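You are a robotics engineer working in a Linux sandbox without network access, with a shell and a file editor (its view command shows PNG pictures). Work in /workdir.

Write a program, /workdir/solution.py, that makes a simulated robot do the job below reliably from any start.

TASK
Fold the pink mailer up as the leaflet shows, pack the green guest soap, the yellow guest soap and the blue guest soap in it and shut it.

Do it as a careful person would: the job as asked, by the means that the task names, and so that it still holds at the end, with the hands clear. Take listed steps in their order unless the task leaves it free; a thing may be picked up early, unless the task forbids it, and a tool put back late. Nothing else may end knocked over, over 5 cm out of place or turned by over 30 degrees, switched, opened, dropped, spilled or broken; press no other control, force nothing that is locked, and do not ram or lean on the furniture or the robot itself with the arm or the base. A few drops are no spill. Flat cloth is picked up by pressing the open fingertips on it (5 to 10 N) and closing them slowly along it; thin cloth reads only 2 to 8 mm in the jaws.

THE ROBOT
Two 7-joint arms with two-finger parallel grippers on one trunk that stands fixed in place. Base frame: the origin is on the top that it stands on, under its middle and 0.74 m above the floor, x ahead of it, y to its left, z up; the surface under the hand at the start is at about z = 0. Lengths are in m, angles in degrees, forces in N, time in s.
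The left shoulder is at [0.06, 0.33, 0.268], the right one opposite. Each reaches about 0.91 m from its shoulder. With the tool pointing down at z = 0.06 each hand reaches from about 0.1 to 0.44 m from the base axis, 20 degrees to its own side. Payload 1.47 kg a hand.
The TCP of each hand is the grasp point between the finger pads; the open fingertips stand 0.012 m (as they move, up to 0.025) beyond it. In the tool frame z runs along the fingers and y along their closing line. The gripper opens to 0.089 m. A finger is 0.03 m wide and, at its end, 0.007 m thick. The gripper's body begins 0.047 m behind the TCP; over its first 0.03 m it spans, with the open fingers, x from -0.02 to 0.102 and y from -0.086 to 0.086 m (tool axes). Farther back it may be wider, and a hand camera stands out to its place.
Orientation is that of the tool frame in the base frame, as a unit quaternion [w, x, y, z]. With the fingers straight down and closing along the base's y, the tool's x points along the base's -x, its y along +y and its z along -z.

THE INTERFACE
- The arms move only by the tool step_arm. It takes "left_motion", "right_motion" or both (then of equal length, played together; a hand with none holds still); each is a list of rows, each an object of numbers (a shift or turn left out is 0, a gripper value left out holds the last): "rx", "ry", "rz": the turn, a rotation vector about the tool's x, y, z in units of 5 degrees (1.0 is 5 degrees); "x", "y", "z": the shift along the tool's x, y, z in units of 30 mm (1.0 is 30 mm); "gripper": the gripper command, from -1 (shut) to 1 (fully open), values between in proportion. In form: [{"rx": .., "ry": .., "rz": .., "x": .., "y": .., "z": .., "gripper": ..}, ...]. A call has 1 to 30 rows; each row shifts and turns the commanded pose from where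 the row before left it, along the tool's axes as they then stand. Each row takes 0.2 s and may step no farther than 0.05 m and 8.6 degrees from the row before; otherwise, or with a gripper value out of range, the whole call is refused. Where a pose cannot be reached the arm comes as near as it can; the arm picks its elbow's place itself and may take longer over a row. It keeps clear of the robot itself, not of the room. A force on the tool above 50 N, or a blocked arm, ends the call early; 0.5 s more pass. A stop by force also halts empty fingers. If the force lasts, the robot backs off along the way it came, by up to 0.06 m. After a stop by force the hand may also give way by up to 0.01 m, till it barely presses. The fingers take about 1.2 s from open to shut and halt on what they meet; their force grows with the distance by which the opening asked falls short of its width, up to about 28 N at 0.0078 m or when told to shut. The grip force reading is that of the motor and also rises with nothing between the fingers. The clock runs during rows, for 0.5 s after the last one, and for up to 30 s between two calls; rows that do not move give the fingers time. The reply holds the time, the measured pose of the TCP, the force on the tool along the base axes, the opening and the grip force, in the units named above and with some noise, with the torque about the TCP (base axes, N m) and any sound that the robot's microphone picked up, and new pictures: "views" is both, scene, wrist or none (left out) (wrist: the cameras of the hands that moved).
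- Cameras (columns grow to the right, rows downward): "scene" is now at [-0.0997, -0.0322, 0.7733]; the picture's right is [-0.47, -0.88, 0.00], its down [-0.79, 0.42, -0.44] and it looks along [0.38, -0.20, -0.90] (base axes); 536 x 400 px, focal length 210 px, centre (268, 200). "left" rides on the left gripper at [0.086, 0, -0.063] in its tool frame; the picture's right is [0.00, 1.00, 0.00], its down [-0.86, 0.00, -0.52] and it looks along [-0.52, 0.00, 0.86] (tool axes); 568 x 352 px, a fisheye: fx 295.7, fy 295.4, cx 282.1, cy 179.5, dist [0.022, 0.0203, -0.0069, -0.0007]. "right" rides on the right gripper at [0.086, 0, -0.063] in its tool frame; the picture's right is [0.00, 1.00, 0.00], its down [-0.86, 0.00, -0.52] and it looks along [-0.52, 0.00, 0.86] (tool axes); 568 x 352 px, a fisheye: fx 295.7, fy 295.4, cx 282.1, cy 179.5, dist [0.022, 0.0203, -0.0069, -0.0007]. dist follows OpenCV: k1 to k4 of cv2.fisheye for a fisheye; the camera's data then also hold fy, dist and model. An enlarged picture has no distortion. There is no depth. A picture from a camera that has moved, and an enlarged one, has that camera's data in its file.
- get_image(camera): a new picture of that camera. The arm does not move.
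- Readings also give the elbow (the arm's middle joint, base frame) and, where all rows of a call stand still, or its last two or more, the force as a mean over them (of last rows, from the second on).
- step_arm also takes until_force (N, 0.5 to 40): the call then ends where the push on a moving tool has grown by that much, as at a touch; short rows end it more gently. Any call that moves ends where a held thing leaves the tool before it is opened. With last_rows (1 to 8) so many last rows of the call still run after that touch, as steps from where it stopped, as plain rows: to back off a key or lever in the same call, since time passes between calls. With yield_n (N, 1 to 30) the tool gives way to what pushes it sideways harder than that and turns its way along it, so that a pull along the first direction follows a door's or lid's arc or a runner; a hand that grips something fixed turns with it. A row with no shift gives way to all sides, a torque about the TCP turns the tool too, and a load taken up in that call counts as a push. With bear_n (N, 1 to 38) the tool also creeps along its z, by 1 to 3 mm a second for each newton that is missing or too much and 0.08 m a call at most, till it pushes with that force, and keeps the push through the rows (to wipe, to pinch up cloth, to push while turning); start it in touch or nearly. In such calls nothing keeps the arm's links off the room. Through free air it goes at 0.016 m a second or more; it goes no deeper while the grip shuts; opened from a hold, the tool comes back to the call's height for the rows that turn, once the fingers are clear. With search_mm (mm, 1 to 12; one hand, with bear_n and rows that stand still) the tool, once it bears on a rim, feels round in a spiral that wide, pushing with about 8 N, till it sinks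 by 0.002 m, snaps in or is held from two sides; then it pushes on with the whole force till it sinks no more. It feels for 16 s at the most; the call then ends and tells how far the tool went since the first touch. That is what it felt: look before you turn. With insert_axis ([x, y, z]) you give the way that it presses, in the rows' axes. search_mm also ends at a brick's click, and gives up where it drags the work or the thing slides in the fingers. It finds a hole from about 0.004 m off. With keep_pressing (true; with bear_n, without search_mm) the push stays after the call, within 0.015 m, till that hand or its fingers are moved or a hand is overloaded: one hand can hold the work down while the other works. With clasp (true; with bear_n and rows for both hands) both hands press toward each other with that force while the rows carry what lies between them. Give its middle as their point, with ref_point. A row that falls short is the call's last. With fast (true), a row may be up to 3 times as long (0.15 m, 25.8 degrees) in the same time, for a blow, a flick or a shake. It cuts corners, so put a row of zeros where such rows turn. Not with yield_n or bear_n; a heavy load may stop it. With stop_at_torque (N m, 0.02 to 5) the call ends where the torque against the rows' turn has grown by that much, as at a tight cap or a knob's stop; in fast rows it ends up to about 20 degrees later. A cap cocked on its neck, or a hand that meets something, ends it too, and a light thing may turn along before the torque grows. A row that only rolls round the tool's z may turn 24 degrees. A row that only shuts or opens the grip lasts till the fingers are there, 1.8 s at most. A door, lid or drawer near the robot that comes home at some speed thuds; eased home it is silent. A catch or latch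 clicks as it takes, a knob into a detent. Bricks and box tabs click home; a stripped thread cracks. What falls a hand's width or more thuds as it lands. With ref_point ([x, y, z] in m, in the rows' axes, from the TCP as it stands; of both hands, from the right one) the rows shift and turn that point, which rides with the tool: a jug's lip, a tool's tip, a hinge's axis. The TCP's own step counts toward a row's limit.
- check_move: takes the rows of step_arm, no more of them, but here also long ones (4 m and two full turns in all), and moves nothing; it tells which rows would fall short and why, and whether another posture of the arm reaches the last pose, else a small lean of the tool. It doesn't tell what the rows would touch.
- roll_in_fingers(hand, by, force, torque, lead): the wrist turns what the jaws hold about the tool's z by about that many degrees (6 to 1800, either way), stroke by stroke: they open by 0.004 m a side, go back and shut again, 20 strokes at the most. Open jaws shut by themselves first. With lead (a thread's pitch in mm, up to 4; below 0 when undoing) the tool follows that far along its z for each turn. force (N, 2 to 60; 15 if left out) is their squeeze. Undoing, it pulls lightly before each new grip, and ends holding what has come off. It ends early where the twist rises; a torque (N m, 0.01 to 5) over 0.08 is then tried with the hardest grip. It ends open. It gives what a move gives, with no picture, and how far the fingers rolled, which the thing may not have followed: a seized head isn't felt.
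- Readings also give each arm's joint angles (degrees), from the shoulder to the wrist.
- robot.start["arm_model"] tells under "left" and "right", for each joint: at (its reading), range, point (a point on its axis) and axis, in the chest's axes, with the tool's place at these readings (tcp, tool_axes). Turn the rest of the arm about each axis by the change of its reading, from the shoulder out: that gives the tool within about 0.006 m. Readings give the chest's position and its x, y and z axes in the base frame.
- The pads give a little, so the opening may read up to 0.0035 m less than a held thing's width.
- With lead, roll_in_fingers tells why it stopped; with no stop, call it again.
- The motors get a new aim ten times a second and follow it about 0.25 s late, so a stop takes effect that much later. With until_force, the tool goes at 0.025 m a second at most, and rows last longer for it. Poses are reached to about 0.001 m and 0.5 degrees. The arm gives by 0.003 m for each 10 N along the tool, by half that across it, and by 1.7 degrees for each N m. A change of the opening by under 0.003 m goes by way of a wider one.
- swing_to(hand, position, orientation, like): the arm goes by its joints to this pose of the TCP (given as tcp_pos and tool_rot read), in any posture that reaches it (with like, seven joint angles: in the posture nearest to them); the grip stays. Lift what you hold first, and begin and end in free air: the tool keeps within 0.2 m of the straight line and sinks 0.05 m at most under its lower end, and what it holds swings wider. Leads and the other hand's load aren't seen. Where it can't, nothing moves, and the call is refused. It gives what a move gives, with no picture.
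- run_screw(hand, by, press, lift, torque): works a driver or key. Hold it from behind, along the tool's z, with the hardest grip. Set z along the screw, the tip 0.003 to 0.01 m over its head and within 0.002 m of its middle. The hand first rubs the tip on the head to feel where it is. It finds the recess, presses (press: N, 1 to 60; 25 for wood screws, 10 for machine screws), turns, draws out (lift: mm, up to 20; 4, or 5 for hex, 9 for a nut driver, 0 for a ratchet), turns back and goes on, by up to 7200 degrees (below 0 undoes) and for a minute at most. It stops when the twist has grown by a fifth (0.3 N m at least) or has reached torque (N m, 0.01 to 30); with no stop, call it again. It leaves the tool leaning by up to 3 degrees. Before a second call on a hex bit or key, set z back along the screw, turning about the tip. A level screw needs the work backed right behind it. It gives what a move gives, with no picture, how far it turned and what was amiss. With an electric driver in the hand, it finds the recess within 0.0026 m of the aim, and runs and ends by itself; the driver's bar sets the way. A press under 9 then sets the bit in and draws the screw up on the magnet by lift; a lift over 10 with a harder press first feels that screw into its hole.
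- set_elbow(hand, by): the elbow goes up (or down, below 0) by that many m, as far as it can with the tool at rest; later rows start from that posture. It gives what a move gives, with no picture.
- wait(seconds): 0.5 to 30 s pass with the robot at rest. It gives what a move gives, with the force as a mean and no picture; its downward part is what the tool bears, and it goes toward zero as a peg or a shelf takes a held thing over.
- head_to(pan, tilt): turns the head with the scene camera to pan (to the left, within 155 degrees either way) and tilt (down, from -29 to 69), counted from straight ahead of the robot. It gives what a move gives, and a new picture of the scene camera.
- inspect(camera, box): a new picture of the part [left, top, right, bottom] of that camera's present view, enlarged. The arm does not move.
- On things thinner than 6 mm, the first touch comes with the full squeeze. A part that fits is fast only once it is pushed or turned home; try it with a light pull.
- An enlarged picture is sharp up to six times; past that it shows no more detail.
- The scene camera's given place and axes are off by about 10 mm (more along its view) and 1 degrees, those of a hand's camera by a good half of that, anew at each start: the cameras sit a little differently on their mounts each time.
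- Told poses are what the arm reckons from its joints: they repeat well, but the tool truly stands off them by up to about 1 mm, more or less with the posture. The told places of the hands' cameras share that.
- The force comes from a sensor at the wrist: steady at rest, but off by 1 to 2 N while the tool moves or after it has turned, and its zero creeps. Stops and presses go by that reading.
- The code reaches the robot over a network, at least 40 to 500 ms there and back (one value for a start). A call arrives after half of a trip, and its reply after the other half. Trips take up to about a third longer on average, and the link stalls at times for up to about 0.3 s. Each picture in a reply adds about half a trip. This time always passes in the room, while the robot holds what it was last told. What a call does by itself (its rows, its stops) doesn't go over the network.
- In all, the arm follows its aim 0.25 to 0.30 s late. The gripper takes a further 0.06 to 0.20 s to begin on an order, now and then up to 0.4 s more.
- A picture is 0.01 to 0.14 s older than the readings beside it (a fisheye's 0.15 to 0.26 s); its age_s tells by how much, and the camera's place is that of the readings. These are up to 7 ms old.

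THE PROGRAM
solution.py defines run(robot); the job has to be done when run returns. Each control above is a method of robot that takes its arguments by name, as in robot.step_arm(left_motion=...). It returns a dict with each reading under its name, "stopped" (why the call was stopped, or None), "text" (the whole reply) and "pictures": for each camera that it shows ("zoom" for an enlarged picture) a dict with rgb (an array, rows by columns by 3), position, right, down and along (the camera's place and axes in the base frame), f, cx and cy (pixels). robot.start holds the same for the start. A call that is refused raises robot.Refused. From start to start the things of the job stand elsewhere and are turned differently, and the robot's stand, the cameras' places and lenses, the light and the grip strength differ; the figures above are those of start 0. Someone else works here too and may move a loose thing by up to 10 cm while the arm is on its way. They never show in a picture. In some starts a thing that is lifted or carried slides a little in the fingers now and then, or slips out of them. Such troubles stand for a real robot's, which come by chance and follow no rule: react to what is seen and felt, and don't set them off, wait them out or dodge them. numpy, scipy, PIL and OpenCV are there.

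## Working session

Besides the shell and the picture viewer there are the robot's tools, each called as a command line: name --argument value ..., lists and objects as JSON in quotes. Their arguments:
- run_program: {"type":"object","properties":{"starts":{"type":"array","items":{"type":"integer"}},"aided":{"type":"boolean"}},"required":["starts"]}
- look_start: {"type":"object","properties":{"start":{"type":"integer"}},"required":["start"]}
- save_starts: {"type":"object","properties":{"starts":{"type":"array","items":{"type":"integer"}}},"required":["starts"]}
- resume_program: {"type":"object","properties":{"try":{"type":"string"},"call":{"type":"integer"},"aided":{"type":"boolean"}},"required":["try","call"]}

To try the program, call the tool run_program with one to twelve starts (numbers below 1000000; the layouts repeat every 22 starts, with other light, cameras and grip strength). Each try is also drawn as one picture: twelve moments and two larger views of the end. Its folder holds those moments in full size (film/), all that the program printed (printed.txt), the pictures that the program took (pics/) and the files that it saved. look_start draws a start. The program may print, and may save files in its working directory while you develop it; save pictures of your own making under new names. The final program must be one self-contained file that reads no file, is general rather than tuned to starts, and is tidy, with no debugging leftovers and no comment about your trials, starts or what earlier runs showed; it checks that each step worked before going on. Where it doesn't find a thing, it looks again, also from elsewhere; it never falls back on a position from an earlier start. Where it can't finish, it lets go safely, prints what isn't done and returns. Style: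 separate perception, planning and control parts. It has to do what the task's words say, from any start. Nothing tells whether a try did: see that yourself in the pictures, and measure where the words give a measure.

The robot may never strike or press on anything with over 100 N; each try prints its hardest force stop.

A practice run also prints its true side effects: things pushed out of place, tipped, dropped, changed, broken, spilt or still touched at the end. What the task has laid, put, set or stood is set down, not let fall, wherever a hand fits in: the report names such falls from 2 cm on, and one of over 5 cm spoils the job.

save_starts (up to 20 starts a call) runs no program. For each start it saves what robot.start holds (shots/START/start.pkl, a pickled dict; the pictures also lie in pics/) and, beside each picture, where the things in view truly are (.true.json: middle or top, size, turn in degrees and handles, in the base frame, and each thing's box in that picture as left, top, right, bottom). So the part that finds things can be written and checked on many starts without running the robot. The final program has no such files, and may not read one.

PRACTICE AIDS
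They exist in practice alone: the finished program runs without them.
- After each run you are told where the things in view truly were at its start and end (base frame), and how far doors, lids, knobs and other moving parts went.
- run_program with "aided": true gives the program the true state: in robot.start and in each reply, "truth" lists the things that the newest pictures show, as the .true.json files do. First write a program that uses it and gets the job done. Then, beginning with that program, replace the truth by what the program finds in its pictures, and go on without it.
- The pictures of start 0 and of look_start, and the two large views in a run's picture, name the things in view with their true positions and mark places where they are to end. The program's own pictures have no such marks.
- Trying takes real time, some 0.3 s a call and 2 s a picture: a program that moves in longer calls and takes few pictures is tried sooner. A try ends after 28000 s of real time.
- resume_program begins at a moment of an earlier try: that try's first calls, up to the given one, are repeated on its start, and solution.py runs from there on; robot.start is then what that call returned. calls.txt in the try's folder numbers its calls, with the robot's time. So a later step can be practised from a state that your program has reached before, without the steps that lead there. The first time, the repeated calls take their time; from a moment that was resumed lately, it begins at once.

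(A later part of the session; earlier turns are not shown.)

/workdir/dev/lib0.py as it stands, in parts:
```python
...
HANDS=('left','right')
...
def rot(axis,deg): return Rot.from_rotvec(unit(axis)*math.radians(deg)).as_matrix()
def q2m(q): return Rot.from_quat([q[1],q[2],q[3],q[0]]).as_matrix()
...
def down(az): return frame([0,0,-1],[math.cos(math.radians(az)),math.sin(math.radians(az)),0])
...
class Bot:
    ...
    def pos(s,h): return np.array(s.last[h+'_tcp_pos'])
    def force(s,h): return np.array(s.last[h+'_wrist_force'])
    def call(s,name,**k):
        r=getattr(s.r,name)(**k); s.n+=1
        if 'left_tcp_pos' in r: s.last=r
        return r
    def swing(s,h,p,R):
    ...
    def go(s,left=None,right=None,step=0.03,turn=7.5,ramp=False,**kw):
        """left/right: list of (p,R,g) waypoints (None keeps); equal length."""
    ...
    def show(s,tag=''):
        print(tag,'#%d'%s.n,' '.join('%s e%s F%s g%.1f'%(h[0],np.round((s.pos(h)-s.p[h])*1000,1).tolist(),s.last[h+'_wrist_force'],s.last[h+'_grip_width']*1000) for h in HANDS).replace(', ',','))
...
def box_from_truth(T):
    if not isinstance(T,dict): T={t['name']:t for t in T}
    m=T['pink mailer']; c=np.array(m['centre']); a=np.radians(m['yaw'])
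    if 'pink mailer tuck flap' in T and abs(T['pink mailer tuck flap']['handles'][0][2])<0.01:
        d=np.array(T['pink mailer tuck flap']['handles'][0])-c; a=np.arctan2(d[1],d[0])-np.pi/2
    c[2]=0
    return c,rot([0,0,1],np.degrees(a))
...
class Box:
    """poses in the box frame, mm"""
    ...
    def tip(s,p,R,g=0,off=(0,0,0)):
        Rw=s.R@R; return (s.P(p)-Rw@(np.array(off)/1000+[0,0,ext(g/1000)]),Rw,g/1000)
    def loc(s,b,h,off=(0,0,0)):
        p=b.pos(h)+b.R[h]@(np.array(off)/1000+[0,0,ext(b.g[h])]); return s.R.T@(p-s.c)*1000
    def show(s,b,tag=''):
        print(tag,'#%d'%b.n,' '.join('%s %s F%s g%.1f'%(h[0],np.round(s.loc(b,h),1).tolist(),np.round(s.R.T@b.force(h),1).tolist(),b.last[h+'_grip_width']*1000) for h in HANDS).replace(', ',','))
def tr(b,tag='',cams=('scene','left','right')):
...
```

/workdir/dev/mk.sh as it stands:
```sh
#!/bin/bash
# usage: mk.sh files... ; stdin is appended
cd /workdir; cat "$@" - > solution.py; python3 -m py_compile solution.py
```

run_program --starts '[17]' --aided true

```text
start 17: the program ran to its end; ended at 25 s after 18 calls; force stops 0; side effects: mailer lid is still touched; picture: runs/008_start17/film.png
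truly, at the start (base frame, m): pink mailer middle [0.146, -0.009, 0.002], turned -96.0 degrees; green guest soap middle [0.308, 0.194, 0.01], turned 11.0 degrees; pink mailer inside top [0.15, -0.009, 0.003], turned -96.0 degrees; yellow guest soap middle [0.191, 0.273, 0.01], turned -173.0 degrees; blue guest soap middle [0.37, -0.271, 0.01], turned -147.0 degrees; coffee soap bar middle [0.378, 0.33, 0.029], turned -92.0 degrees; mailer leaflet middle [0.503, 0.03, 0.133], turned -81.0 degrees; pink mailer tuck flap middle [0.372, -0.033, 0.002], turned to -0.0 degrees (shut 90.0, open 0.0); pink mailer right lid wing middle [0.289, -0.136, 0.002], turned to 0.0 degrees (shut 90.0, open 0.0); pink mailer lid middle [0.3, -0.025, 0.002], turned to -0.0 degrees (shut 90.0, open 0.0); pink mailer right back ear middle [0.209, -0.139, 0.002], turned to 0.0 degrees (shut 90.0, open 0.0); pink mailer back wall middle [0.224, -0.017, 0.002], turned to -0.0 degrees (shut 90.0, open 0.0); pink mailer left lid wing middle [0.312, 0.085, 0.002], turned to 0.0 degrees (shut 90.0, open 0.0); pink mailer left back ear middle [0.235, 0.105, 0.002], turned to 0.0 degrees (shut 90.0, open 0.0); pink mailer left inner wall middle [0.166, 0.179, 0.002], turned to 0.0 degrees (shut 90.0, open 0.0); pink mailer right outer wall middle [0.132, -0.138, 0.002], turned to -0.0 degrees (shut 90.0, open 0.0)
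truly, at the end (base frame, m): pink mailer middle [0.147, -0.009, 0.002], turned -96.0 degrees; green guest soap middle [0.308, 0.194, 0.01], turned 11.0 degrees; pink mailer inside top [0.151, -0.01, 0.003], turned -96.0 degrees; yellow guest soap middle [0.191, 0.273, 0.01], turned -173.0 degrees; blue guest soap middle [0.37, -0.271, 0.01], turned -147.0 degrees; pink mailer lid middle [0.3, -0.026, 0.002], turned to 0.0 degrees (shut 90.0, open 0.0); pink mailer right lid wing middle [0.289, -0.136, 0.002], turned to 0.0 degrees (shut 90.0, open 0.0); pink mailer back wall middle [0.224, -0.018, 0.002], turned to -0.0 degrees (shut 90.0, open 0.0); pink mailer tuck flap middle [0.373, -0.034, 0.002], turned to 0.0 degrees (shut 90.0, open 0.0); pink mailer left lid wing middle [0.313, 0.085, 0.002], turned to 0.1 degrees (shut 90.0, open 0.0); pink mailer right back ear middle [0.21, -0.139, 0.002], turned to 0.0 degrees (shut 90.0, open 0.0); pink mailer left back ear middle [0.236, 0.104, 0.002], turned to 0.1 degrees (shut 90.0, open 0.0); pink mailer right outer wall middle [0.133, -0.139, 0.002], turned to -0.0 degrees (shut 90.0, open 0.0); pink mailer right wall top middle [0.13, -0.168, 0.002], turned to -0.0 degrees (shut 90.0, open 0.0); pink mailer left outer wall middle [0.16, 0.12, 0.002], turned to 0.0 degrees (shut 90.0, open 0.0); pink mailer right inner wall middle [0.126, -0.197, 0.002], turned to -0.0 degrees (shut 90.0, open 0.0)
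truly, parts that move: pink mailer tuck flap turns from 90 (shut) to 0 (open) degrees: -0 at the start, -0 to -0 on the way, 0 at the end; pink mailer right lid wing turns from 90 (shut) to 0 (open) degrees: 0 at the start, 0 to 0 on the way, 0 at the end; pink mailer lid turns from 90 (shut) to 0 (open) degrees: -0 at the start, -0 to -0 on the way, 0 at the end; pink mailer right back ear turns from 90 (shut) to 0 (open) degrees: 0 at the start, 0 to 0 on the way, 0 at the end; pink mailer back wall turns from 90 (shut) to 0 (open) degrees: -0 at the start, -0 to -0 on the way, -0 at the end; pink mailer left lid wing turns from 90 (shut) to 0 (open) degrees: 0 at the start, 0 to 0.1 on the way, 0.1 at the end; pink mailer left back ear turns from 90 (shut) to 0 (open) degrees: 0 at the start, 0 to 0.1 on the way, 0.1 at the end; pink mailer left inner wall turns from 90 (shut) to 0 (open) degrees: 0 at the start, 0 to 0 on the way, 0 at the end
[6.5000000e+00 3.9801021e-16 0.0000000e+00]
 #4 l [-19.5,140.1,2.4] F[-3.4,-2.9,12.9] g0.0 r [147.7,164.7,0.4] F[-0.1,-0.0,0.1] g0.0
 #5 l [-19.4,140.1,2.4] F[-3.6,-2.9,12.8] g0.0 r [143.0,164.7,0.3] F[0.2,0.0,-0.2] g0.0
 #6 l [-19.4,140.1,2.4] F[-3.3,-2.7,12.7] g0.0 r [142.6,164.6,0.4] F[-0.4,0.1,-0.5] g0.0
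 #7 l [-19.4,140.1,2.4] F[-3.6,-3.1,12.8] g0.0 r [142.3,164.6,0.4] F[-0.1,-0.2,-0.3] g0.0
 #8 l [-19.4,140.1,2.4] F[-3.5,-2.9,12.8] g0.0 r [142.0,164.6,0.4] F[1.4,0.2,0.1] g0.0
 #9 l [-19.4,140.1,2.4] F[-3.5,-2.7,12.9] g0.0 r [141.0,164.8,4.2] F[-0.1,-0.3,0.1] g0.0
   T  #10 ([0.147, -0.009, 0.002], -96.0, 0) 
 #11 l [-19.4,140.1,2.4] F[-3.5,-2.8,12.6] g0.0 r [141.6,165.6,8.5] F[-0.1,-0.1,-0.2] g0.0
   T  #12 ([0.147, -0.009, 0.002], -96.0, 0) 
 #13 l [-19.4,140.1,2.4] F[-3.4,-2.8,12.9] g0.0 r [138.8,165.0,15.6] F[-0.3,0.1,-0.1] g0.0
   T  #14 ([0.147, -0.009, 0.002], -96.0, 0) 
 #15 l [-19.4,140.1,2.4] F[-3.7,-2.9,12.8] g0.0 r [135.6,164.8,22.3] F[-0.4,-0.1,-0.1] g0.0
   T  #16 ([0.147, -0.009, 0.002], -96.0, 0) 
 #17 l [-19.4,140.1,2.4] F[-3.5,-2.9,12.7] g0.0 r [129.0,164.9,31.6] F[-0.1,-0.0,-0.2] g0.0
   T  #18 ([0.147, -0.009, 0.002], -96.0, 0)
```

```bash
cd /workdir && dev/mk.sh dev/lib0.py <<'EOF'
def run(robot):
    b=Bot(robot); b.cam=robot.start['pictures']['scene']
    B=Box(*box_from_truth(robot.start['truth']))
    b.swing('left',[0.25,0.12,0.25],down(90)); b.swing('right',[0.27,-0.17,0.25],down(-150))
    RL=down(180); RR=down(-90); o=(0,6.5,0)
    b.go(left=B.tip([-50,140,15],RL),right=B.tip([145,165,15],RR,off=o))
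    b.go(left=B.tip([-50,140,-3],RL),right=B.tip([139,165,0.8],RR,off=o),step=0.004); B.show(b)
    for x in (135,134.5,134,133.5):
        b.go(right=B.tip([x,165,0.8],RR,off=o),step=0.002); B.show(b)
    for a in (3,6,10,20,30,45,60):
        a=math.radians(a)
        b.go(right=B.tip([92+41.5*math.cos(a),165,0.8+41.5*math.sin(a)],RR,off=o),step=0.003); B.show(b)
        tr(b,cams=('right',))
    for x,z in ((100,20),(94,20),(86,20),(78,20),(70,15)):
        b.go(right=B.tip([x,165,z],RR,off=o),step=0.005); B.show(b); tr(b,'held',cams=('right',))
        b.go(right=B.tip([145,165,20],RR,off=o),step=0.01); tr(b,'free',cams=('right',))
    b.call('wait',seconds=20); tr(b,'20s',cams=('right',))
EOF
```

```text
(no output)
```

run_program --starts '[17]' --aided true

```text
start 17: the program ran to its end; ended at 77 s after 44 calls; force stops 0; side effects: mailer lid is still touched; picture: runs/009_start17/film.png
truly, at the start (base frame, m): pink mailer middle [0.146, -0.009, 0.002], turned -96.0 degrees; green guest soap middle [0.308, 0.194, 0.01], turned 11.0 degrees; pink mailer inside top [0.15, -0.009, 0.003], turned -96.0 degrees; yellow guest soap middle [0.191, 0.273, 0.01], turned -173.0 degrees; blue guest soap middle [0.37, -0.271, 0.01], turned -147.0 degrees; coffee soap bar middle [0.378, 0.33, 0.029], turned -92.0 degrees; mailer leaflet middle [0.503, 0.03, 0.133], turned -81.0 degrees; pink mailer tuck flap middle [0.372, -0.033, 0.002], turned to -0.0 degrees (shut 90.0, open 0.0); pink mailer right lid wing middle [0.289, -0.136, 0.002], turned to 0.0 degrees (shut 90.0, open 0.0); pink mailer lid middle [0.3, -0.025, 0.002], turned to -0.0 degrees (shut 90.0, open 0.0); pink mailer right back ear middle [0.209, -0.139, 0.002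], turned to 0.0 degrees (shut 90.0, open 0.0); pink mailer back wall middle [0.224, -0.017, 0.002], turned to -0.0 degrees (shut 90.0, open 0.0); pink mailer left lid wing middle [0.312, 0.085, 0.002], turned to 0.0 degrees (shut 90.0, open 0.0); pink mailer left back ear middle [0.235, 0.105, 0.002], turned to 0.0 degrees (shut 90.0, open 0.0); pink mailer left inner wall middle [0.166, 0.179, 0.002], turned to 0.0 degrees (shut 90.0, open 0.0); pink mailer right outer wall middle [0.132, -0.138, 0.002], turned to -0.0 degrees (shut 90.0, open 0.0)
truly, at the end (base frame, m): pink mailer middle [0.147, -0.009, 0.002], turned -96.0 degrees; green guest soap middle [0.308, 0.194, 0.01], turned 11.0 degrees; pink mailer inside top [0.151, -0.01, 0.003], turned -96.0 degrees; yellow guest soap middle [0.191, 0.273, 0.01], turned -173.0 degrees; blue guest soap middle [0.37, -0.271, 0.01], turned -147.0 degrees; pink mailer lid middle [0.3, -0.026, 0.002], turned to 0.0 degrees (shut 90.0, open 0.0); pink mailer right lid wing middle [0.289, -0.136, 0.002], turned to 0.0 degrees (shut 90.0, open 0.0); pink mailer left lid wing middle [0.313, 0.085, 0.002], turned to 0.1 degrees (shut 90.0, open 0.0); pink mailer back wall middle [0.224, -0.018, 0.002], turned to -0.0 degrees (shut 90.0, open 0.0); pink mailer left back ear middle [0.236, 0.104, 0.002], turned to 0.1 degrees (shut 90.0, open 0.0); pink mailer right back ear middle [0.21, -0.139, 0.002], turned to 0.0 degrees (shut 90.0, open 0.0); pink mailer tuck flap middle [0.373, -0.034, 0.002], turned to 0.1 degrees (shut 90.0, open 0.0); pink mailer left outer wall middle [0.16, 0.12, 0.002], turned to 0.0 degrees (shut 90.0, open 0.0); pink mailer right wall top middle [0.13, -0.168, 0.002], turned to -0.0 degrees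 (shut 90.0, open 0.0); pink mailer right outer wall middle [0.133, -0.139, 0.002], turned to -0.0 degrees (shut 90.0, open 0.0); pink mailer right inner wall middle [0.127, -0.197, 0.002], turned to -0.0 degrees (shut 90.0, open 0.0)
truly, parts that move: pink mailer tuck flap turns from 90 (shut) to 0 (open) degrees: -0 at the start, -0 to 0.1 on the way, 0.1 at the end; pink mailer right lid wing turns from 90 (shut) to 0 (open) degrees: 0 at the start, 0 to 0 on the way, 0 at the end; pink mailer lid turns from 90 (shut) to 0 (open) degrees: -0 at the start, -0 to -0 on the way, 0 at the end; pink mailer right back ear turns from 90 (shut) to 0 (open) degrees: 0 at the start, 0 to 0 on the way, 0 at the end; pink mailer back wall turns from 90 (shut) to 0 (open) degrees: -0 at the start, -0 to -0 on the way, -0 at the end; pink mailer left lid wing turns from 90 (shut) to 0 (open) degrees: 0 at the start, 0 to 0.1 on the way, 0.1 at the end; pink mailer left back ear turns from 90 (shut) to 0 (open) degrees: 0 at the start, 0 to 0.1 on the way, 0.1 at the end; pink mailer left inner wall turns from 90 (shut) to 0 (open) degrees: 0 at the start, 0 to 0 on the way, 0 at the end
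 #4 l [-49.4,140.8,2.4] F[-3.8,-1.6,12.8] g0.0 r [145.4,164.6,1.3] F[-0.3,0.2,0.1] g0.0
 #5 l [-49.4,140.8,2.4] F[-3.7,-1.6,12.7] g0.0 r [141.4,165.7,1.8] F[0.6,-0.0,0.9] g0.0
 #6 l [-49.4,140.8,2.4] F[-3.7,-1.6,12.7] g0.0 r [141.4,165.7,1.8] F[0.2,0.4,0.9] g0.0
 #7 l [-49.4,140.8,2.4] F[-3.7,-1.8,12.8] g0.0 r [140.5,165.0,2.1] F[1.9,1.2,3.9] g0.0
 #8 l [-49.4,140.8,2.4] F[-3.8,-1.7,12.7] g0.0 r [140.3,165.1,2.2] F[2.4,-0.4,4.3] g0.0
 #9 l [-49.4,140.8,2.4] F[-3.6,-1.8,12.8] g0.0 r [140.4,164.9,3.1] F[0.0,-0.3,-0.2] g0.0
   T  #10 ([0.146, -0.009, 0.002], -96.0, 0) 
 #11 l [-49.4,140.8,2.4] F[-3.7,-1.8,12.6] g0.0 r [139.4,165.1,5.2] F[0.0,-0.4,0.0] g0.0
   T  #12 ([0.146, -0.009, 0.002], -96.0, 0) 
 #13 l [-49.4,140.8,2.4] F[-3.6,-1.8,12.7] g0.0 r [139.4,164.7,8.5] F[-0.2,0.1,-0.1] g0.0
   T  #14 ([0.146, -0.009, 0.002], -96.0, 0) 
 #15 l [-49.4,140.8,2.4] F[-3.8,-1.7,12.7] g0.0 r [137.1,165.0,14.8] F[-0.1,-0.1,0.0] g0.0
   T  #16 ([0.146, -0.009, 0.002], -96.0, 0) 
 #17 l [-49.4,140.8,2.4] F[-3.8,-1.6,12.7] g0.0 r [134.1,165.2,22.3] F[0.0,-0.1,0.1] g0.0
   T  #18 ([0.146, -0.009, 0.002], -96.0, 0) 
 #19 l [-49.4,140.8,2.4] F[-3.7,-1.8,12.5] g0.0 r [127.9,164.9,30.2] F[0.0,0.0,-0.1] g0.0
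   T  #20 ([0.146, -0.009, 0.002], -96.0, 0) 
 #21 l [-49.4,140.8,2.4] F[-3.8,-1.8,12.6] g0.0 r [119.9,164.7,36.4] F[-0.4,0.1,-0.1] g0.0
   T  #22 ([0.147, -0.009, 0.002], -96.0, 0) 
 #23 l [-49.3,140.8,2.4] F[-3.6,-1.9,12.6] g0.0 r [106.6,164.3,20.0] F[-0.3,-0.2,0.0] g0.0
   T held #24 ([0.147, -0.009, 0.002], -96.0, 0) 
   T free #26 ([0.147, -0.009, 0.002], -96.0, 0) 
 #27 l [-49.3,140.9,2.4] F[-3.5,-1.8,12.3] g0.0 r [100.9,165.0,20.2] F[-0.4,-0.3,-0.2] g0.0
   T held #28 ([0.147, -0.009, 0.002], -96.0, 0) 
   T free #30 ([0.147, -0.009, 0.002], -96.0, 0) 
 #31 l [-49.3,140.9,2.4] F[-3.7,-1.5,12.5] g0.0 r [93.4,164.7,20.3] F[0.1,0.1,-0.1] g0.0
   T held #32 ([0.147, -0.009, 0.002], -96.0, 0) 
   T free #34 ([0.147, -0.009, 0.002], -96.0, 0) 
 #35 l [-49.2,140.9,2.4] F[-4.0,-1.7,12.9] g0.0 r [85.1,165.0,20.6] F[-0.2,-0.0,-0.2] g0.0
   T held #36 ([0.147, -0.009, 0.002], -96.0, 0) 
   T free #38 ([0.147, -0.009, 0.002], -96.0, 0) 
 #39 l [-49.1,141.0,2.4] F[-3.6,-1.8,12.8] g0.0 r [77.3,164.7,15.2] F[0.0,-0.2,0.0] g0.0
   T held #40 ([0.147, -0.009, 0.002], -96.0, 0) 
   T free #42 ([0.147, -0.009, 0.002], -96.0, 0) 
   T 20s #44 ([0.147, -0.009, 0.002], -96.0, 0)
```

```bash
cd /workdir && dev/mk.sh dev/lib0.py <<'EOF'
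def run(robot):
    b=Bot(robot); b.cam=robot.start['pictures']['scene']
    B=Box(*box_from_truth(robot.start['truth']))
    b.swing('left',[0.25,0.12,0.25],down(90)); b.swing('right',[0.27,-0.17,0.25],down(-150))
    RL=rot([0,1,0],-15)@down(180)
    b.go(left=B.tip([-60,160,15],RL),right=B.tip([145,165,35],down(-90)))
    b.go(left=B.tip([-60,160,-1],RL),step=0.004); B.show(b)
    def f(o): return '%s F%s'%(np.round(B.loc(b,'right',o)[::2],1).tolist(),np.round((B.R.T@(b.force('right')-f0))[::2],1).tolist())
    for name,az,tilt,g,o in (('out0',-90,0,0,(0,6.5,0)),('out15',-90,15,0,(0,6.5,0)),('out30 single',-90,30,30,(0,-15,0)),('pad5',-90,5,60,(0,-30,0)),('pad15',-90,15,30,(0,-15,0)),('side0',0,0,0,(-16,0,0))):
        RR=rot([0,1,0],tilt)@down(az)
        w=(13 if g==0 else 6.5)*math.sin(math.radians(tilt))
        T=lambda x,z:B.tip([x,165,z+w],RR,g=g,off=o)
        b.go(right=T(146,10)); b.call('wait',seconds=1); f0=b.force('right')
        b.go(right=T(141,-0.5),step=0.003); print(name,f(o))
        for x in (136,135,134,133.3):
            b.go(right=T(x,-0.5),step=0.002); print('  ',f(o),end='')
        print()
        for z in (1,2,4,6):
            b.go(right=T(133.3-z*z/86,z),step=0.002); print('  ',f(o),end='')
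        print()
        tr(b,cams=('right',))
        b.go(right=T(146,10))
    b.call('head_to',pan=150,tilt=-20)
EOF
```

```text
(no output)
```

run_program --starts '[17]' --aided true

```text
start 17: the program ran to its end; ended at 103 s after 83 calls; force stops 0; side effects: mailer lid is still touched; picture: runs/010_start17/film.png
truly, at the start (base frame, m): pink mailer middle [0.146, -0.009, 0.002], turned -96.0 degrees; green guest soap middle [0.308, 0.194, 0.01], turned 11.0 degrees; pink mailer inside top [0.15, -0.009, 0.003], turned -96.0 degrees; yellow guest soap middle [0.191, 0.273, 0.01], turned -173.0 degrees; blue guest soap middle [0.37, -0.271, 0.01], turned -147.0 degrees; coffee soap bar middle [0.378, 0.33, 0.029], turned -92.0 degrees; mailer leaflet middle [0.503, 0.03, 0.133], turned -81.0 degrees; pink mailer tuck flap middle [0.372, -0.033, 0.002], turned to -0.0 degrees (shut 90.0, open 0.0); pink mailer right lid wing middle [0.289, -0.136, 0.002], turned to 0.0 degrees (shut 90.0, open 0.0); pink mailer lid middle [0.3, -0.025, 0.002], turned to -0.0 degrees (shut 90.0, open 0.0); pink mailer right back ear middle [0.209, -0.139, 0.002], turned to 0.0 degrees (shut 90.0, open 0.0); pink mailer back wall middle [0.224, -0.017, 0.002], turned to -0.0 degrees (shut 90.0, open 0.0); pink mailer left lid wing middle [0.312, 0.085, 0.002], turned to 0.0 degrees (shut 90.0, open 0.0); pink mailer left back ear middle [0.235, 0.105, 0.002], turned to 0.0 degrees (shut 90.0, open 0.0); pink mailer left inner wall middle [0.166, 0.179, 0.002], turned to 0.0 degrees (shut 90.0, open 0.0); pink mailer right outer wall middle [0.132, -0.138, 0.002], turned to -0.0 degrees (shut 90.0, open 0.0)
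truly, at the end (base frame, m): pink mailer middle [0.148, -0.009, 0.002], turned -96.0 degrees; green guest soap middle [0.308, 0.194, 0.01], turned 11.0 degrees; pink mailer inside top [0.152, -0.01, 0.003], turned -96.0 degrees; yellow guest soap middle [0.191, 0.273, 0.01], turned -173.0 degrees; blue guest soap middle [0.37, -0.271, 0.01], turned -147.0 degrees; pink mailer left lid wing middle [0.314, 0.085, 0.002], turned to 0.3 degrees (shut 90.0, open 0.0); pink mailer right lid wing middle [0.29, -0.136, 0.002], turned to 0.2 degrees (shut 90.0, open 0.0); pink mailer lid middle [0.302, -0.026, 0.001], turned to 0.0 degrees (shut 90.0, open 0.0); pink mailer tuck flap middle [0.374, -0.034, 0.002], turned to 0.2 degrees (shut 90.0, open 0.0); pink mailer right back ear middle [0.211, -0.139, 0.002], turned to -0.0 degrees (shut 90.0, open 0.0); pink mailer left back ear middle [0.237, 0.104, 0.002], turned to 0.2 degrees (shut 90.0, open 0.0); pink mailer back wall middle [0.226, -0.018, 0.002], turned to -0.1 degrees (shut 90.0, open 0.0); pink mailer right wall top middle [0.131, -0.168, 0.002], turned to -0.0 degrees (shut 90.0, open 0.0); pink mailer right inner wall middle [0.128, -0.197, 0.002], turned to -0.0 degrees (shut 90.0, open 0.0); pink mailer right outer wall middle [0.134, -0.138, 0.002], turned to -0.0 degrees (shut 90.0, open 0.0); pink mailer left outer wall middle [0.162, 0.12, 0.002], turned to 0.0 degrees (shut 90.0, open 0.0)
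truly, parts that move: pink mailer tuck flap turns from 90 (shut) to 0 (open) degrees: -0 at the start, -0 to 0.2 on the way, 0.2 at the end; pink mailer right lid wing turns from 90 (shut) to 0 (open) degrees: 0 at the start, -0.1 to 7.7 on the way, 0.2 at the end; pink mailer lid turns from 90 (shut) to 0 (open) degrees: -0 at the start, -0 to -0 on the way, 0 at the end; pink mailer right back ear turns from 90 (shut) to 0 (open) degrees: 0 at the start, 0 to 0 on the way, -0 at the end; pink mailer back wall turns from 90 (shut) to 0 (open) degrees: -0 at the start, -0.1 to -0 on the way, -0.1 at the end; pink mailer left lid wing turns from 90 (shut) to 0 (open) degrees: 0 at the start, 0 to 0.3 on the way, 0.3 at the end; pink mailer left back ear turns from 90 (shut) to 0 (open) degrees: 0 at the start, 0 to 0.2 on the way, 0.2 at the end; pink mailer left inner wall turns from 90 (shut) to 0 (open) degrees: 0 at the start, 0 to 0 on the way, 0 at the end
 #4 l [-59.2,160.8,5.9] F[-4.0,-4.9,20.0] g0.0 r [145.4,164.4,35.3] F[-0.1,-0.0,-0.2] g0.0
out0 [141.1, -0.1] F[-0.6, 0.5]
   [136.0, 0.0] F[0.6, 0.4]   [135.7, 0.0] F[2.4, 0.6]   [135.4, 0.1] F[4.9, 1.2]   [135.4, 0.1] F[4.8, 1.2]
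   [135.3, 0.6] F[5.1, 0.1]   [135.1, 1.9] F[5.1, 0.0]   [134.8, 3.5] F[5.1, -0.3]   [134.8, 5.7] F[4.9, -0.4]
   T  #16 ([0.147, -0.009, 0.002], -96.0, 0) RLW=8
out15 [141.6, 2.8] F[-0.5, 0.1]
   [136.3, 2.9] F[0.1, 0.1]   [135.4, 3.3] F[0.1, 0.0]   [134.3, 3.1] F[0.3, 0.4]   [133.6, 3.3] F[1.5, 2.9]
   [133.5, 4.2] F[0.1, -0.3]   [133.4, 5.4] F[0.1, -0.2]   [133.5, 7.4] F[-0.2, 0.0]   [133.0, 9.7] F[-0.2, -0.3]
   T  #29 ([0.147, -0.009, 0.002], -96.0, 0) 
out30 single [140.9, 3.0] F[0.6, 1.4]
   [136.4, 3.0] F[0.3, 0.4]   [135.3, 3.0] F[0.2, 0.0]   [134.2, 3.6] F[1.9, 2.6]   [133.7, 3.4] F[3.4, 4.5]
   [133.0, 4.7] F[0.5, 0.8]   [132.9, 5.4] F[0.3, -0.1]   [133.0, 7.0] F[-0.1, -0.2]   [132.8, 9.3] F[0.3, -0.3]
   T  #42 ([0.147, -0.009, 0.002], -96.0, 0) 
pad5 [141.2, 0.6] F[0.1, -0.3]
   [136.0, 0.5] F[0.0, 0.1]   [135.6, 0.4] F[2.2, 0.6]   [135.1, 0.2] F[3.6, 1.3]   [134.7, -0.0] F[6.3, 3.1]
   [135.0, 1.0] F[5.8, 0.0]   [134.9, 2.0] F[5.6, 0.0]   [134.7, 3.5] F[5.7, -0.5]   [134.6, 5.9] F[5.4, -0.2]
   T  #55 ([0.147, -0.009, 0.002], -96.0, 0) RLW=8
pad15 [141.5, 1.6] F[0.4, 1.3]
   [136.3, 1.5] F[-0.2, 0.3]   [135.5, 1.6] F[1.3, 0.8]   [135.1, 1.6] F[3.5, 2.4]   [134.8, 1.4] F[6.5, 5.9]
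   [135.1, 1.8] F[3.7, 0.2]   [134.6, 3.2] F[4.9, 0.1]   [134.5, 4.3] F[5.6, -0.1]   [134.1, 6.9] F[4.3, -0.3]
   T  #68 ([0.147, -0.009, 0.002], -96.0, 0) RLW=7
side0 [140.1, 0.0] F[0.0, 2.0]
   [135.4, -0.1] F[1.9, 0.4]   [135.3, 0.0] F[4.4, 0.7]   [135.0, 0.2] F[6.6, 0.3]   [134.8, 0.2] F[9.7, 1.6]
   [134.9, 0.7] F[7.2, -0.2]   [135.1, 1.6] F[7.1, -0.3]   [134.7, 3.3] F[8.9, -0.2]   [134.4, 5.9] F[6.3, -0.6]
   T  #81 ([0.148, -0.009, 0.002], -96.0, 0) RLW=8
```

```bash
cd /workdir
dev/mk.sh dev/lib0.py <<'EOF'
def run(robot):
    b=Bot(robot); b.cam=robot.start['pictures']['scene']
    B=Box(*box_from_truth(robot.start['truth']))
    b.swing('left',[0.25,0.12,0.25],down(90)); b.swing('right',[0.27,-0.17,0.25],down(-150))
    RL=rot([0,1,0],-15)@down(180); RR=down(0); o=(-16,0,0)
    b.go(left=B.tip([-60,160,15],RL),right=B.tip([141,165,15],RR,off=o))
    b.go(left=B.tip([-60,160,1],RL),right=B.tip([141,165,-0.5],RR,off=o),step=0.004); B.show(b)
    b.go(right=B.tip([133.5,165,-0.5],RR,off=o),step=0.002); B.show(b)
    for a in (5,10,20,30,45,60):
        a=math.radians(a)
        b.go(right=B.tip([92+41.5*math.cos(a),165,-0.5+41.5*math.sin(a)],RR,off=o),step=0.003); b.call('wait',seconds=0.5); print(np.round(B.R.T@b.last['right_mean force'],2),end='')
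        tr(b,cams=('right',))
    for x,z in ((110,20),(100,20),(93.5,20),(86,20),(78,20),(70,15),(65,7)):
        b.go(right=B.tip([x,165,z],RR,off=o),step=0.005); b.call('wait',seconds=0.5); print(np.round(B.R.T@b.last['right_mean force'],2),end=''); tr(b,'held',cams=('right','scene'))
        b.go(right=[B.tip([x+15,165,30],RR,off=o),B.tip([145,165,20],RR,off=o)],step=0.01); tr(b,'free',cams=('right',))
        if x in (93.5,70):
            b.call('wait',seconds=30); tr(b,'30s',cams=('right',))
            b.go(right=B.tip([x,165,z],RR,off=o),step=0.005); b.call('wait',seconds=20)
            b.go(right=[B.tip([x+15,165,30],RR,off=o),B.tip([145,165,20],RR,off=o)],step=0.01); tr(b,'free after 20s hold',cams=('right',))
    b.call('head_to',pan=150,tilt=-20)
EOF
```

```text
(no output)
```

run_program --starts '[17]' --aided true

```text
start 17: the program ran to its end; ended at 204 s after 78 calls; force stops 0; side effects: mailer lid is still touched; picture: runs/011_start17/film.png
truly, at the start (base frame, m): pink mailer middle [0.146, -0.009, 0.002], turned -96.0 degrees; green guest soap middle [0.308, 0.194, 0.01], turned 11.0 degrees; pink mailer inside top [0.15, -0.009, 0.003], turned -96.0 degrees; yellow guest soap middle [0.191, 0.273, 0.01], turned -173.0 degrees; blue guest soap middle [0.37, -0.271, 0.01], turned -147.0 degrees; coffee soap bar middle [0.378, 0.33, 0.029], turned -92.0 degrees; mailer leaflet middle [0.503, 0.03, 0.133], turned -81.0 degrees; pink mailer tuck flap middle [0.372, -0.033, 0.002], turned to -0.0 degrees (shut 90.0, open 0.0); pink mailer right lid wing middle [0.289, -0.136, 0.002], turned to 0.0 degrees (shut 90.0, open 0.0); pink mailer lid middle [0.3, -0.025, 0.002], turned to -0.0 degrees (shut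 90.0, open 0.0); pink mailer right back ear middle [0.209, -0.139, 0.002], turned to 0.0 degrees (shut 90.0, open 0.0); pink mailer back wall middle [0.224, -0.017, 0.002], turned to -0.0 degrees (shut 90.0, open 0.0); pink mailer left lid wing middle [0.312, 0.085, 0.002], turned to 0.0 degrees (shut 90.0, open 0.0); pink mailer left back ear middle [0.235, 0.105, 0.002], turned to 0.0 degrees (shut 90.0, open 0.0); pink mailer left inner wall middle [0.166, 0.179, 0.002], turned to 0.0 degrees (shut 90.0, open 0.0); pink mailer right outer wall middle [0.132, -0.138, 0.002], turned to -0.0 degrees (shut 90.0, open 0.0)
truly, at the end (base frame, m): pink mailer middle [0.148, -0.01, 0.002], turned -96.0 degrees; green guest soap middle [0.308, 0.194, 0.01], turned 11.0 degrees; pink mailer inside top [0.152, -0.01, 0.003], turned -96.0 degrees; yellow guest soap middle [0.191, 0.273, 0.01], turned -173.0 degrees; blue guest soap middle [0.37, -0.271, 0.01], turned -147.0 degrees; pink mailer left lid wing middle [0.315, 0.084, 0.002], turned to 0.2 degrees (shut 90.0, open 0.0); pink mailer right lid wing middle [0.29, -0.137, 0.002], turned to 0.0 degrees (shut 90.0, open 0.0); pink mailer lid middle [0.302, -0.027, 0.002], turned to 0.0 degrees (shut 90.0, open 0.0); pink mailer tuck flap middle [0.374, -0.034, 0.002], turned to 0.1 degrees (shut 90.0, open 0.0); pink mailer right back ear middle [0.211, -0.14, 0.002], turned to -0.0 degrees (shut 90.0, open 0.0); pink mailer left back ear middle [0.238, 0.103, 0.002], turned to 0.1 degrees (shut 90.0, open 0.0); pink mailer back wall middle [0.226, -0.018, 0.002], turned to -0.0 degrees (shut 90.0, open 0.0); pink mailer right wall top middle [0.131, -0.169, 0.002], turned to 0.0 degrees (shut 90.0, open 0.0);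 pink mailer right inner wall middle [0.128, -0.197, 0.002], turned to 0.0 degrees (shut 90.0, open 0.0); pink mailer right outer wall middle [0.134, -0.139, 0.002], turned to -0.0 degrees (shut 90.0, open 0.0); pink mailer left outer wall middle [0.162, 0.12, 0.002], turned to 0.0 degrees (shut 90.0, open 0.0)
truly, parts that move: pink mailer tuck flap turns from 90 (shut) to 0 (open) degrees: -0 at the start, -0 to 0.1 on the way, 0.1 at the end; pink mailer right lid wing turns from 90 (shut) to 0 (open) degrees: 0 at the start, 0 to 8 on the way, 0 at the end; pink mailer lid turns from 90 (shut) to 0 (open) degrees: -0 at the start, -0 to -0 on the way, 0 at the end; pink mailer right back ear turns from 90 (shut) to 0 (open) degrees: 0 at the start, 0 to 0 on the way, -0 at the end; pink mailer back wall turns from 90 (shut) to 0 (open) degrees: -0 at the start, -0 to -0 on the way, -0 at the end; pink mailer left lid wing turns from 90 (shut) to 0 (open) degrees: 0 at the start, 0 to 0.2 on the way, 0.2 at the end; pink mailer left back ear turns from 90 (shut) to 0 (open) degrees: 0 at the start, 0 to 0.1 on the way, 0.1 at the end; pink mailer left inner wall turns from 90 (shut) to 0 (open) degrees: 0 at the start, 0 to 0 on the way, 0 at the end
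 #4 l [-59.3,160.8,6.0] F[-3.0,-2.6,14.3] g0.0 r [157.0,163.5,2.1] F[-0.0,0.2,0.1] g0.0
 #5 l [-59.3,160.8,6.0] F[-3.0,-2.6,14.1] g0.0 r [150.7,163.7,2.3] F[5.2,-0.5,1.6] g0.0
[ 4.06 -0.31 -0.07]   T  #8 ([0.147, -0.01, 0.002], -96.0, 0) RLW=3
[ 3.44  0.01 -0.67]   T  #11 ([0.147, -0.01, 0.002], -96.0, 0) RLW=8
[-0.44  0.25 -0.02]   T  #14 ([0.147, -0.01, 0.002], -96.0, 0) 
[-0.2   0.15 -0.09]   T  #17 ([0.147, -0.01, 0.002], -96.0, 0) 
[-0.11  0.17 -0.06]   T  #20 ([0.148, -0.01, 0.002], -96.0, 0) 
[-0.3   0.31  0.03]   T  #23 ([0.148, -0.01, 0.002], -96.0, 0) 
[-0.29 -0.03  0.01]   T held #27 ([0.148, -0.01, 0.002], -96.0, 0) 
   T free #29 ([0.148, -0.01, 0.002], -96.0, 0) 
[-0.12  0.28 -0.09]   T held #33 ([0.148, -0.01, 0.002], -96.0, 0) 
   T free #35 ([0.148, -0.01, 0.002], -96.0, 0) 
[-0.2   0.15 -0.08]   T held #39 ([0.148, -0.01, 0.002], -96.0, 0) 
   T free #41 ([0.148, -0.01, 0.002], -96.0, 0) 
   T 30s #43 ([0.148, -0.01, 0.002], -96.0, 0) 
   T free after 20s hold #47 ([0.148, -0.01, 0.002], -96.0, 0) 
[-0.24  0.3   0.23]   T held #51 ([0.148, -0.01, 0.002], -96.0, 0) 
   T free #53 ([0.148, -0.01, 0.002], -96.0, 0) 
[-0.15  0.12  0.43]   T held #57 ([0.148, -0.01, 0.002], -96.0, 0) 
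   T free #59 ([0.148, -0.01, 0.002], -96.0, 0) 
[0.02 0.09 0.22]   T held #63 ([0.148, -0.01, 0.002], -96.0, 0) 
   T free #65 ([0.148, -0.01, 0.002], -96.0, 0) 
   T 30s #67 ([0.148, -0.01, 0.002], -96.0, 0) 
   T free after 20s hold #71 ([0.148, -0.01, 0.002], -96.0, 0) 
[-0.18  0.25  0.25]   T held #75 ([0.148, -0.01, 0.002], -96.0, 0) 
   T free #77 ([0.148, -0.01, 0.002], -96.0, 0)
```

```bash
cd /workdir && dev/mk.sh dev/lib0.py <<'EOF'
def run(robot):
    b=Bot(robot); b.cam=robot.start['pictures']['scene']
    B=Box(*box_from_truth(robot.start['truth']))
    def e(t):
        print(t,' | '.join('%s %s'%(np.round((b.pos(h)-b.p[h])*1000,1).tolist(),np.round(np.degrees(Rot.from_matrix(q2m(b.last[h+'_tool_rot'])@b.R[h].T).as_rotvec()),1).tolist()) for h in HANDS).replace(', ',','))
    b.swing('left',[0.25,0.12,0.25],down(90)); b.swing('right',[0.27,-0.17,0.25],down(-150)); e('swing')
    RL=rot([0,1,0],-15)@down(180); RR=down(0); o=(-16,0,0)
    b.go(left=B.tip([-60,160,15],RL),right=B.tip([141,165,15],RR,off=o)); e('big'); print(b.last['right_joint angles'])
    b.call('wait',seconds=1); e('wait')
    b.go(left=(None,),right=(None,)); e('zero')
    rng=np.random.default_rng(0)
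    for i in range(6):
        d=rng.normal(size=3)*2
        b.go(left=B.tip(d+[-60,160,25],RL),right=B.tip(d+[141,165,25],RR,off=o)); e('small')
    for i in range(6):
        d=rng.normal(size=3)*20
        b.go(left=B.tip(d+[-60,100,85],RL),right=B.tip(d+[141,100,85],RR,off=o)); e('mid')
    for i in range(4):
        Q=rot([0,0,1],40*(-1)**i)
        b.go(left=B.tip([-60,100,85],Q@RL),right=B.tip([141,100,85],Q@RR,off=o)); e('rot')
    for i in range(6):
        b.go(left=(b.p['left']+[0,0,0.0003],),right=(b.p['right']+[0.0003,0,0],)); e('tiny')
    b.call('head_to',pan=150,tilt=-20)
EOF
```

```text
(no output)
```

run_program --starts '[17]' --aided true

```text
start 17: the program crashed; ended at 18 s after 8 calls; force stops 0; side effects: none; picture: runs/012_start17/film.png
truly, at the start (base frame, m): pink mailer middle [0.146, -0.009, 0.002], turned -96.0 degrees; green guest soap middle [0.308, 0.194, 0.01], turned 11.0 degrees; pink mailer inside top [0.15, -0.009, 0.003], turned -96.0 degrees; yellow guest soap middle [0.191, 0.273, 0.01], turned -173.0 degrees; blue guest soap middle [0.37, -0.271, 0.01], turned -147.0 degrees; coffee soap bar middle [0.378, 0.33, 0.029], turned -92.0 degrees; mailer leaflet middle [0.503, 0.03, 0.133], turned -81.0 degrees; pink mailer tuck flap middle [0.372, -0.033, 0.002], turned to -0.0 degrees (shut 90.0, open 0.0); pink mailer right lid wing middle [0.289, -0.136, 0.002], turned to 0.0 degrees (shut 90.0, open 0.0); pink mailer lid middle [0.3, -0.025, 0.002], turned to -0.0 degrees (shut 90.0, open 0.0); pink mailer right back ear middle [0.209, -0.139, 0.002], turned to 0.0 degrees (shut 90.0, open 0.0); pink mailer back wall middle [0.224, -0.017, 0.002], turned to -0.0 degrees (shut 90.0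, open 0.0); pink mailer left lid wing middle [0.312, 0.085, 0.002], turned to 0.0 degrees (shut 90.0, open 0.0); pink mailer left back ear middle [0.235, 0.105, 0.002], turned to 0.0 degrees (shut 90.0, open 0.0); pink mailer left inner wall middle [0.166, 0.179, 0.002], turned to 0.0 degrees (shut 90.0, open 0.0); pink mailer right outer wall middle [0.132, -0.138, 0.002], turned to -0.0 degrees (shut 90.0, open 0.0)
truly, at the end (base frame, m): pink mailer middle [0.146, -0.009, 0.002], turned -96.0 degrees; green guest soap middle [0.308, 0.194, 0.01], turned 11.0 degrees; pink mailer inside top [0.15, -0.009, 0.003], turned -96.0 degrees; yellow guest soap middle [0.191, 0.273, 0.01], turned -173.0 degrees; blue guest soap middle [0.37, -0.271, 0.01], turned -147.0 degrees; pink mailer left lid wing middle [0.312, 0.085, 0.002], turned to 0.0 degrees (shut 90.0, open 0.0); pink mailer right lid wing middle [0.289, -0.136, 0.002], turned to 0.0 degrees (shut 90.0, open 0.0); pink mailer lid middle [0.3, -0.025, 0.002], turned to -0.0 degrees (shut 90.0, open 0.0); pink mailer tuck flap middle [0.372, -0.033, 0.002], turned to -0.0 degrees (shut 90.0, open 0.0); pink mailer right back ear middle [0.209, -0.139, 0.002], turned to 0.0 degrees (shut 90.0, open 0.0); pink mailer left back ear middle [0.235, 0.105, 0.002], turned to 0.0 degrees (shut 90.0, open 0.0); pink mailer back wall middle [0.224, -0.017, 0.002], turned to -0.0 degrees (shut 90.0, open 0.0); pink mailer right wall top middle [0.129, -0.168, 0.002], turned to 0.0 degrees (shut 90.0, open 0.0); pink mailer right outer wall middle [0.132, -0.138, 0.002], turned to -0.0 degrees (shut 90.0, open 0.0); pink mailer right inner wall middle [0.126, -0.197, 0.002], turned to 0.0 degrees (shut 90.0, open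 0.0); pink mailer left outer wall middle [0.16, 0.12, 0.002], turned to -0.0 degrees (shut 90.0, open 0.0)
truly, parts that move: pink mailer tuck flap turns from 90 (shut) to 0 (open) degrees: -0 at the start, -0 to -0 on the way, -0 at the end; pink mailer right lid wing turns from 90 (shut) to 0 (open) degrees: 0 at the start, 0 to 0 on the way, 0 at the end; pink mailer lid turns from 90 (shut) to 0 (open) degrees: -0 at the start, -0 to -0 on the way, -0 at the end; pink mailer right back ear turns from 90 (shut) to 0 (open) degrees: 0 at the start, 0 to 0 on the way, 0 at the end; pink mailer back wall turns from 90 (shut) to 0 (open) degrees: -0 at the start, -0 to -0 on the way, -0 at the end; pink mailer left lid wing turns from 90 (shut) to 0 (open) degrees: 0 at the start, 0 to 0 on the way, 0 at the end; pink mailer left back ear turns from 90 (shut) to 0 (open) degrees: 0 at the start, 0 to 0 on the way, 0 at the end; pink mailer left inner wall turns from 90 (shut) to 0 (open) degrees: 0 at the start, 0 to 0 on the way, 0 at the end
swing [0.2,-0.1,0.4] [-0.1,-0.1,0.0] | [-0.5,-0.7,0.3] [0.1,-0.3,0.1]
big [0.2,0.1,-0.4] [0.1,-0.1,-0.1] | [-1.5,-0.2,-1.7] [-0.1,0.7,-1.7]
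[106.5, -87.4, -86.0, 160.1, -84.6, 89.1, -175.5]
wait [0.1,0.2,-0.3] [0.1,-0.1,-0.1] | [-1.3,-0.1,-1.5] [-0.1,0.7,-1.7]
zero [0.1,0.2,-0.3] [0.1,-0.1,-0.1] | [-1.3,-0.1,-1.5] [-0.1,0.7,-1.7]
small [-0.2,-0.4,-0.2] [0.1,-0.1,-0.1] | [-0.9,0.5,-1.0] [0.3,0.2,-0.7]
small [-0.6,-0.5,0.4] [0.1,-0.1,-0.1] | [-0.6,-0.1,-0.5] [-0.1,0.1,-0.7]
  #8 right hand out of reach, approached as far as the arm can: row 1 (row 1: joint 2, 7 at its end (1 is at the shoulder); short by 0.005 m and 1.0 degrees)
Traceback (most recent call last):
  File "solution.py", line 148, in run
    b.go(left=B.tip(d+[-60,160,25],RL),right=B.tip(d+[141,165,25],RR,off=o)); e('small')
    ~~~~^^^^^^^^^^^^^^^^^^^^^^^^^^^^^^^^^^^^^^^^^^^^^^^^^^^^^^^^^^^^^^^^^^^^
  File "solution.py", line 95, in go
    if not r['stopped']: raise RuntimeError('short')
                         ^^^^^^^^^^^^^^^^^^^^^^^^^^^
RuntimeError: short
```

```bash
cd /workdir
dev/mk.sh dev/lib0.py <<'EOF'
def run(robot):
    b=Bot(robot); b.cam=robot.start['pictures']['scene']
    B=Box(*box_from_truth(robot.start['truth']))
    b.swing('left',[0.25,0.12,0.25],down(90)); b.swing('right',[0.27,-0.17,0.25],down(-90))
    RL=rot([0,1,0],-15)@down(180); RR=down(0); o=(-16,0,0)
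    b.go(left=B.tip([-60,160,15],RL),right=B.tip([141,165,15],RR,off=o))
    b.go(left=B.tip([-60,160,1],RL),right=B.tip([141,165,-0.5],RR,off=o),step=0.004); B.show(b)
    b.go(right=B.tip([133.5,165,-0.5],RR,off=o),step=0.002); B.show(b)
    for a in (5,10,20,30,45,60):
        a=math.radians(a)
        b.go(right=B.tip([92+41.5*math.cos(a),165,-0.5+41.5*math.sin(a)],RR,off=o),step=0.003); b.call('wait',seconds=0.5); print(np.round(B.R.T@b.last['right_mean force'],2),end='')
        tr(b,cams=('right',))
    for x,z in ((110,20),(100,20),(93.5,20),(86,20),(78,20),(70,15),(65,7)):
        b.go(right=B.tip([x,165,z],RR,off=o),step=0.005); b.call('wait',seconds=0.5); print(np.round(B.R.T@b.last['right_mean force'],2),end=''); tr(b,'held',cams=('right','scene'))
        b.go(right=[B.tip([x+15,165,30],RR,off=o),B.tip([145,165,20],RR,off=o)],step=0.01); tr(b,'free',cams=('right',))
        if x in (93.5,70):
            b.call('wait',seconds=30); tr(b,'30s',cams=('right',))
            b.go(right=B.tip([x,165,z],RR,off=o),step=0.005); b.call('wait',seconds=20)
            b.go(right=[B.tip([x+15,165,30],RR,off=o),B.tip([145,165,20],RR,off=o)],step=0.01); tr(b,'free after 20s hold',cams=('right',))
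    b.call('head_to',pan=150,tilt=-20)
EOF
```

```text
(no output)
```

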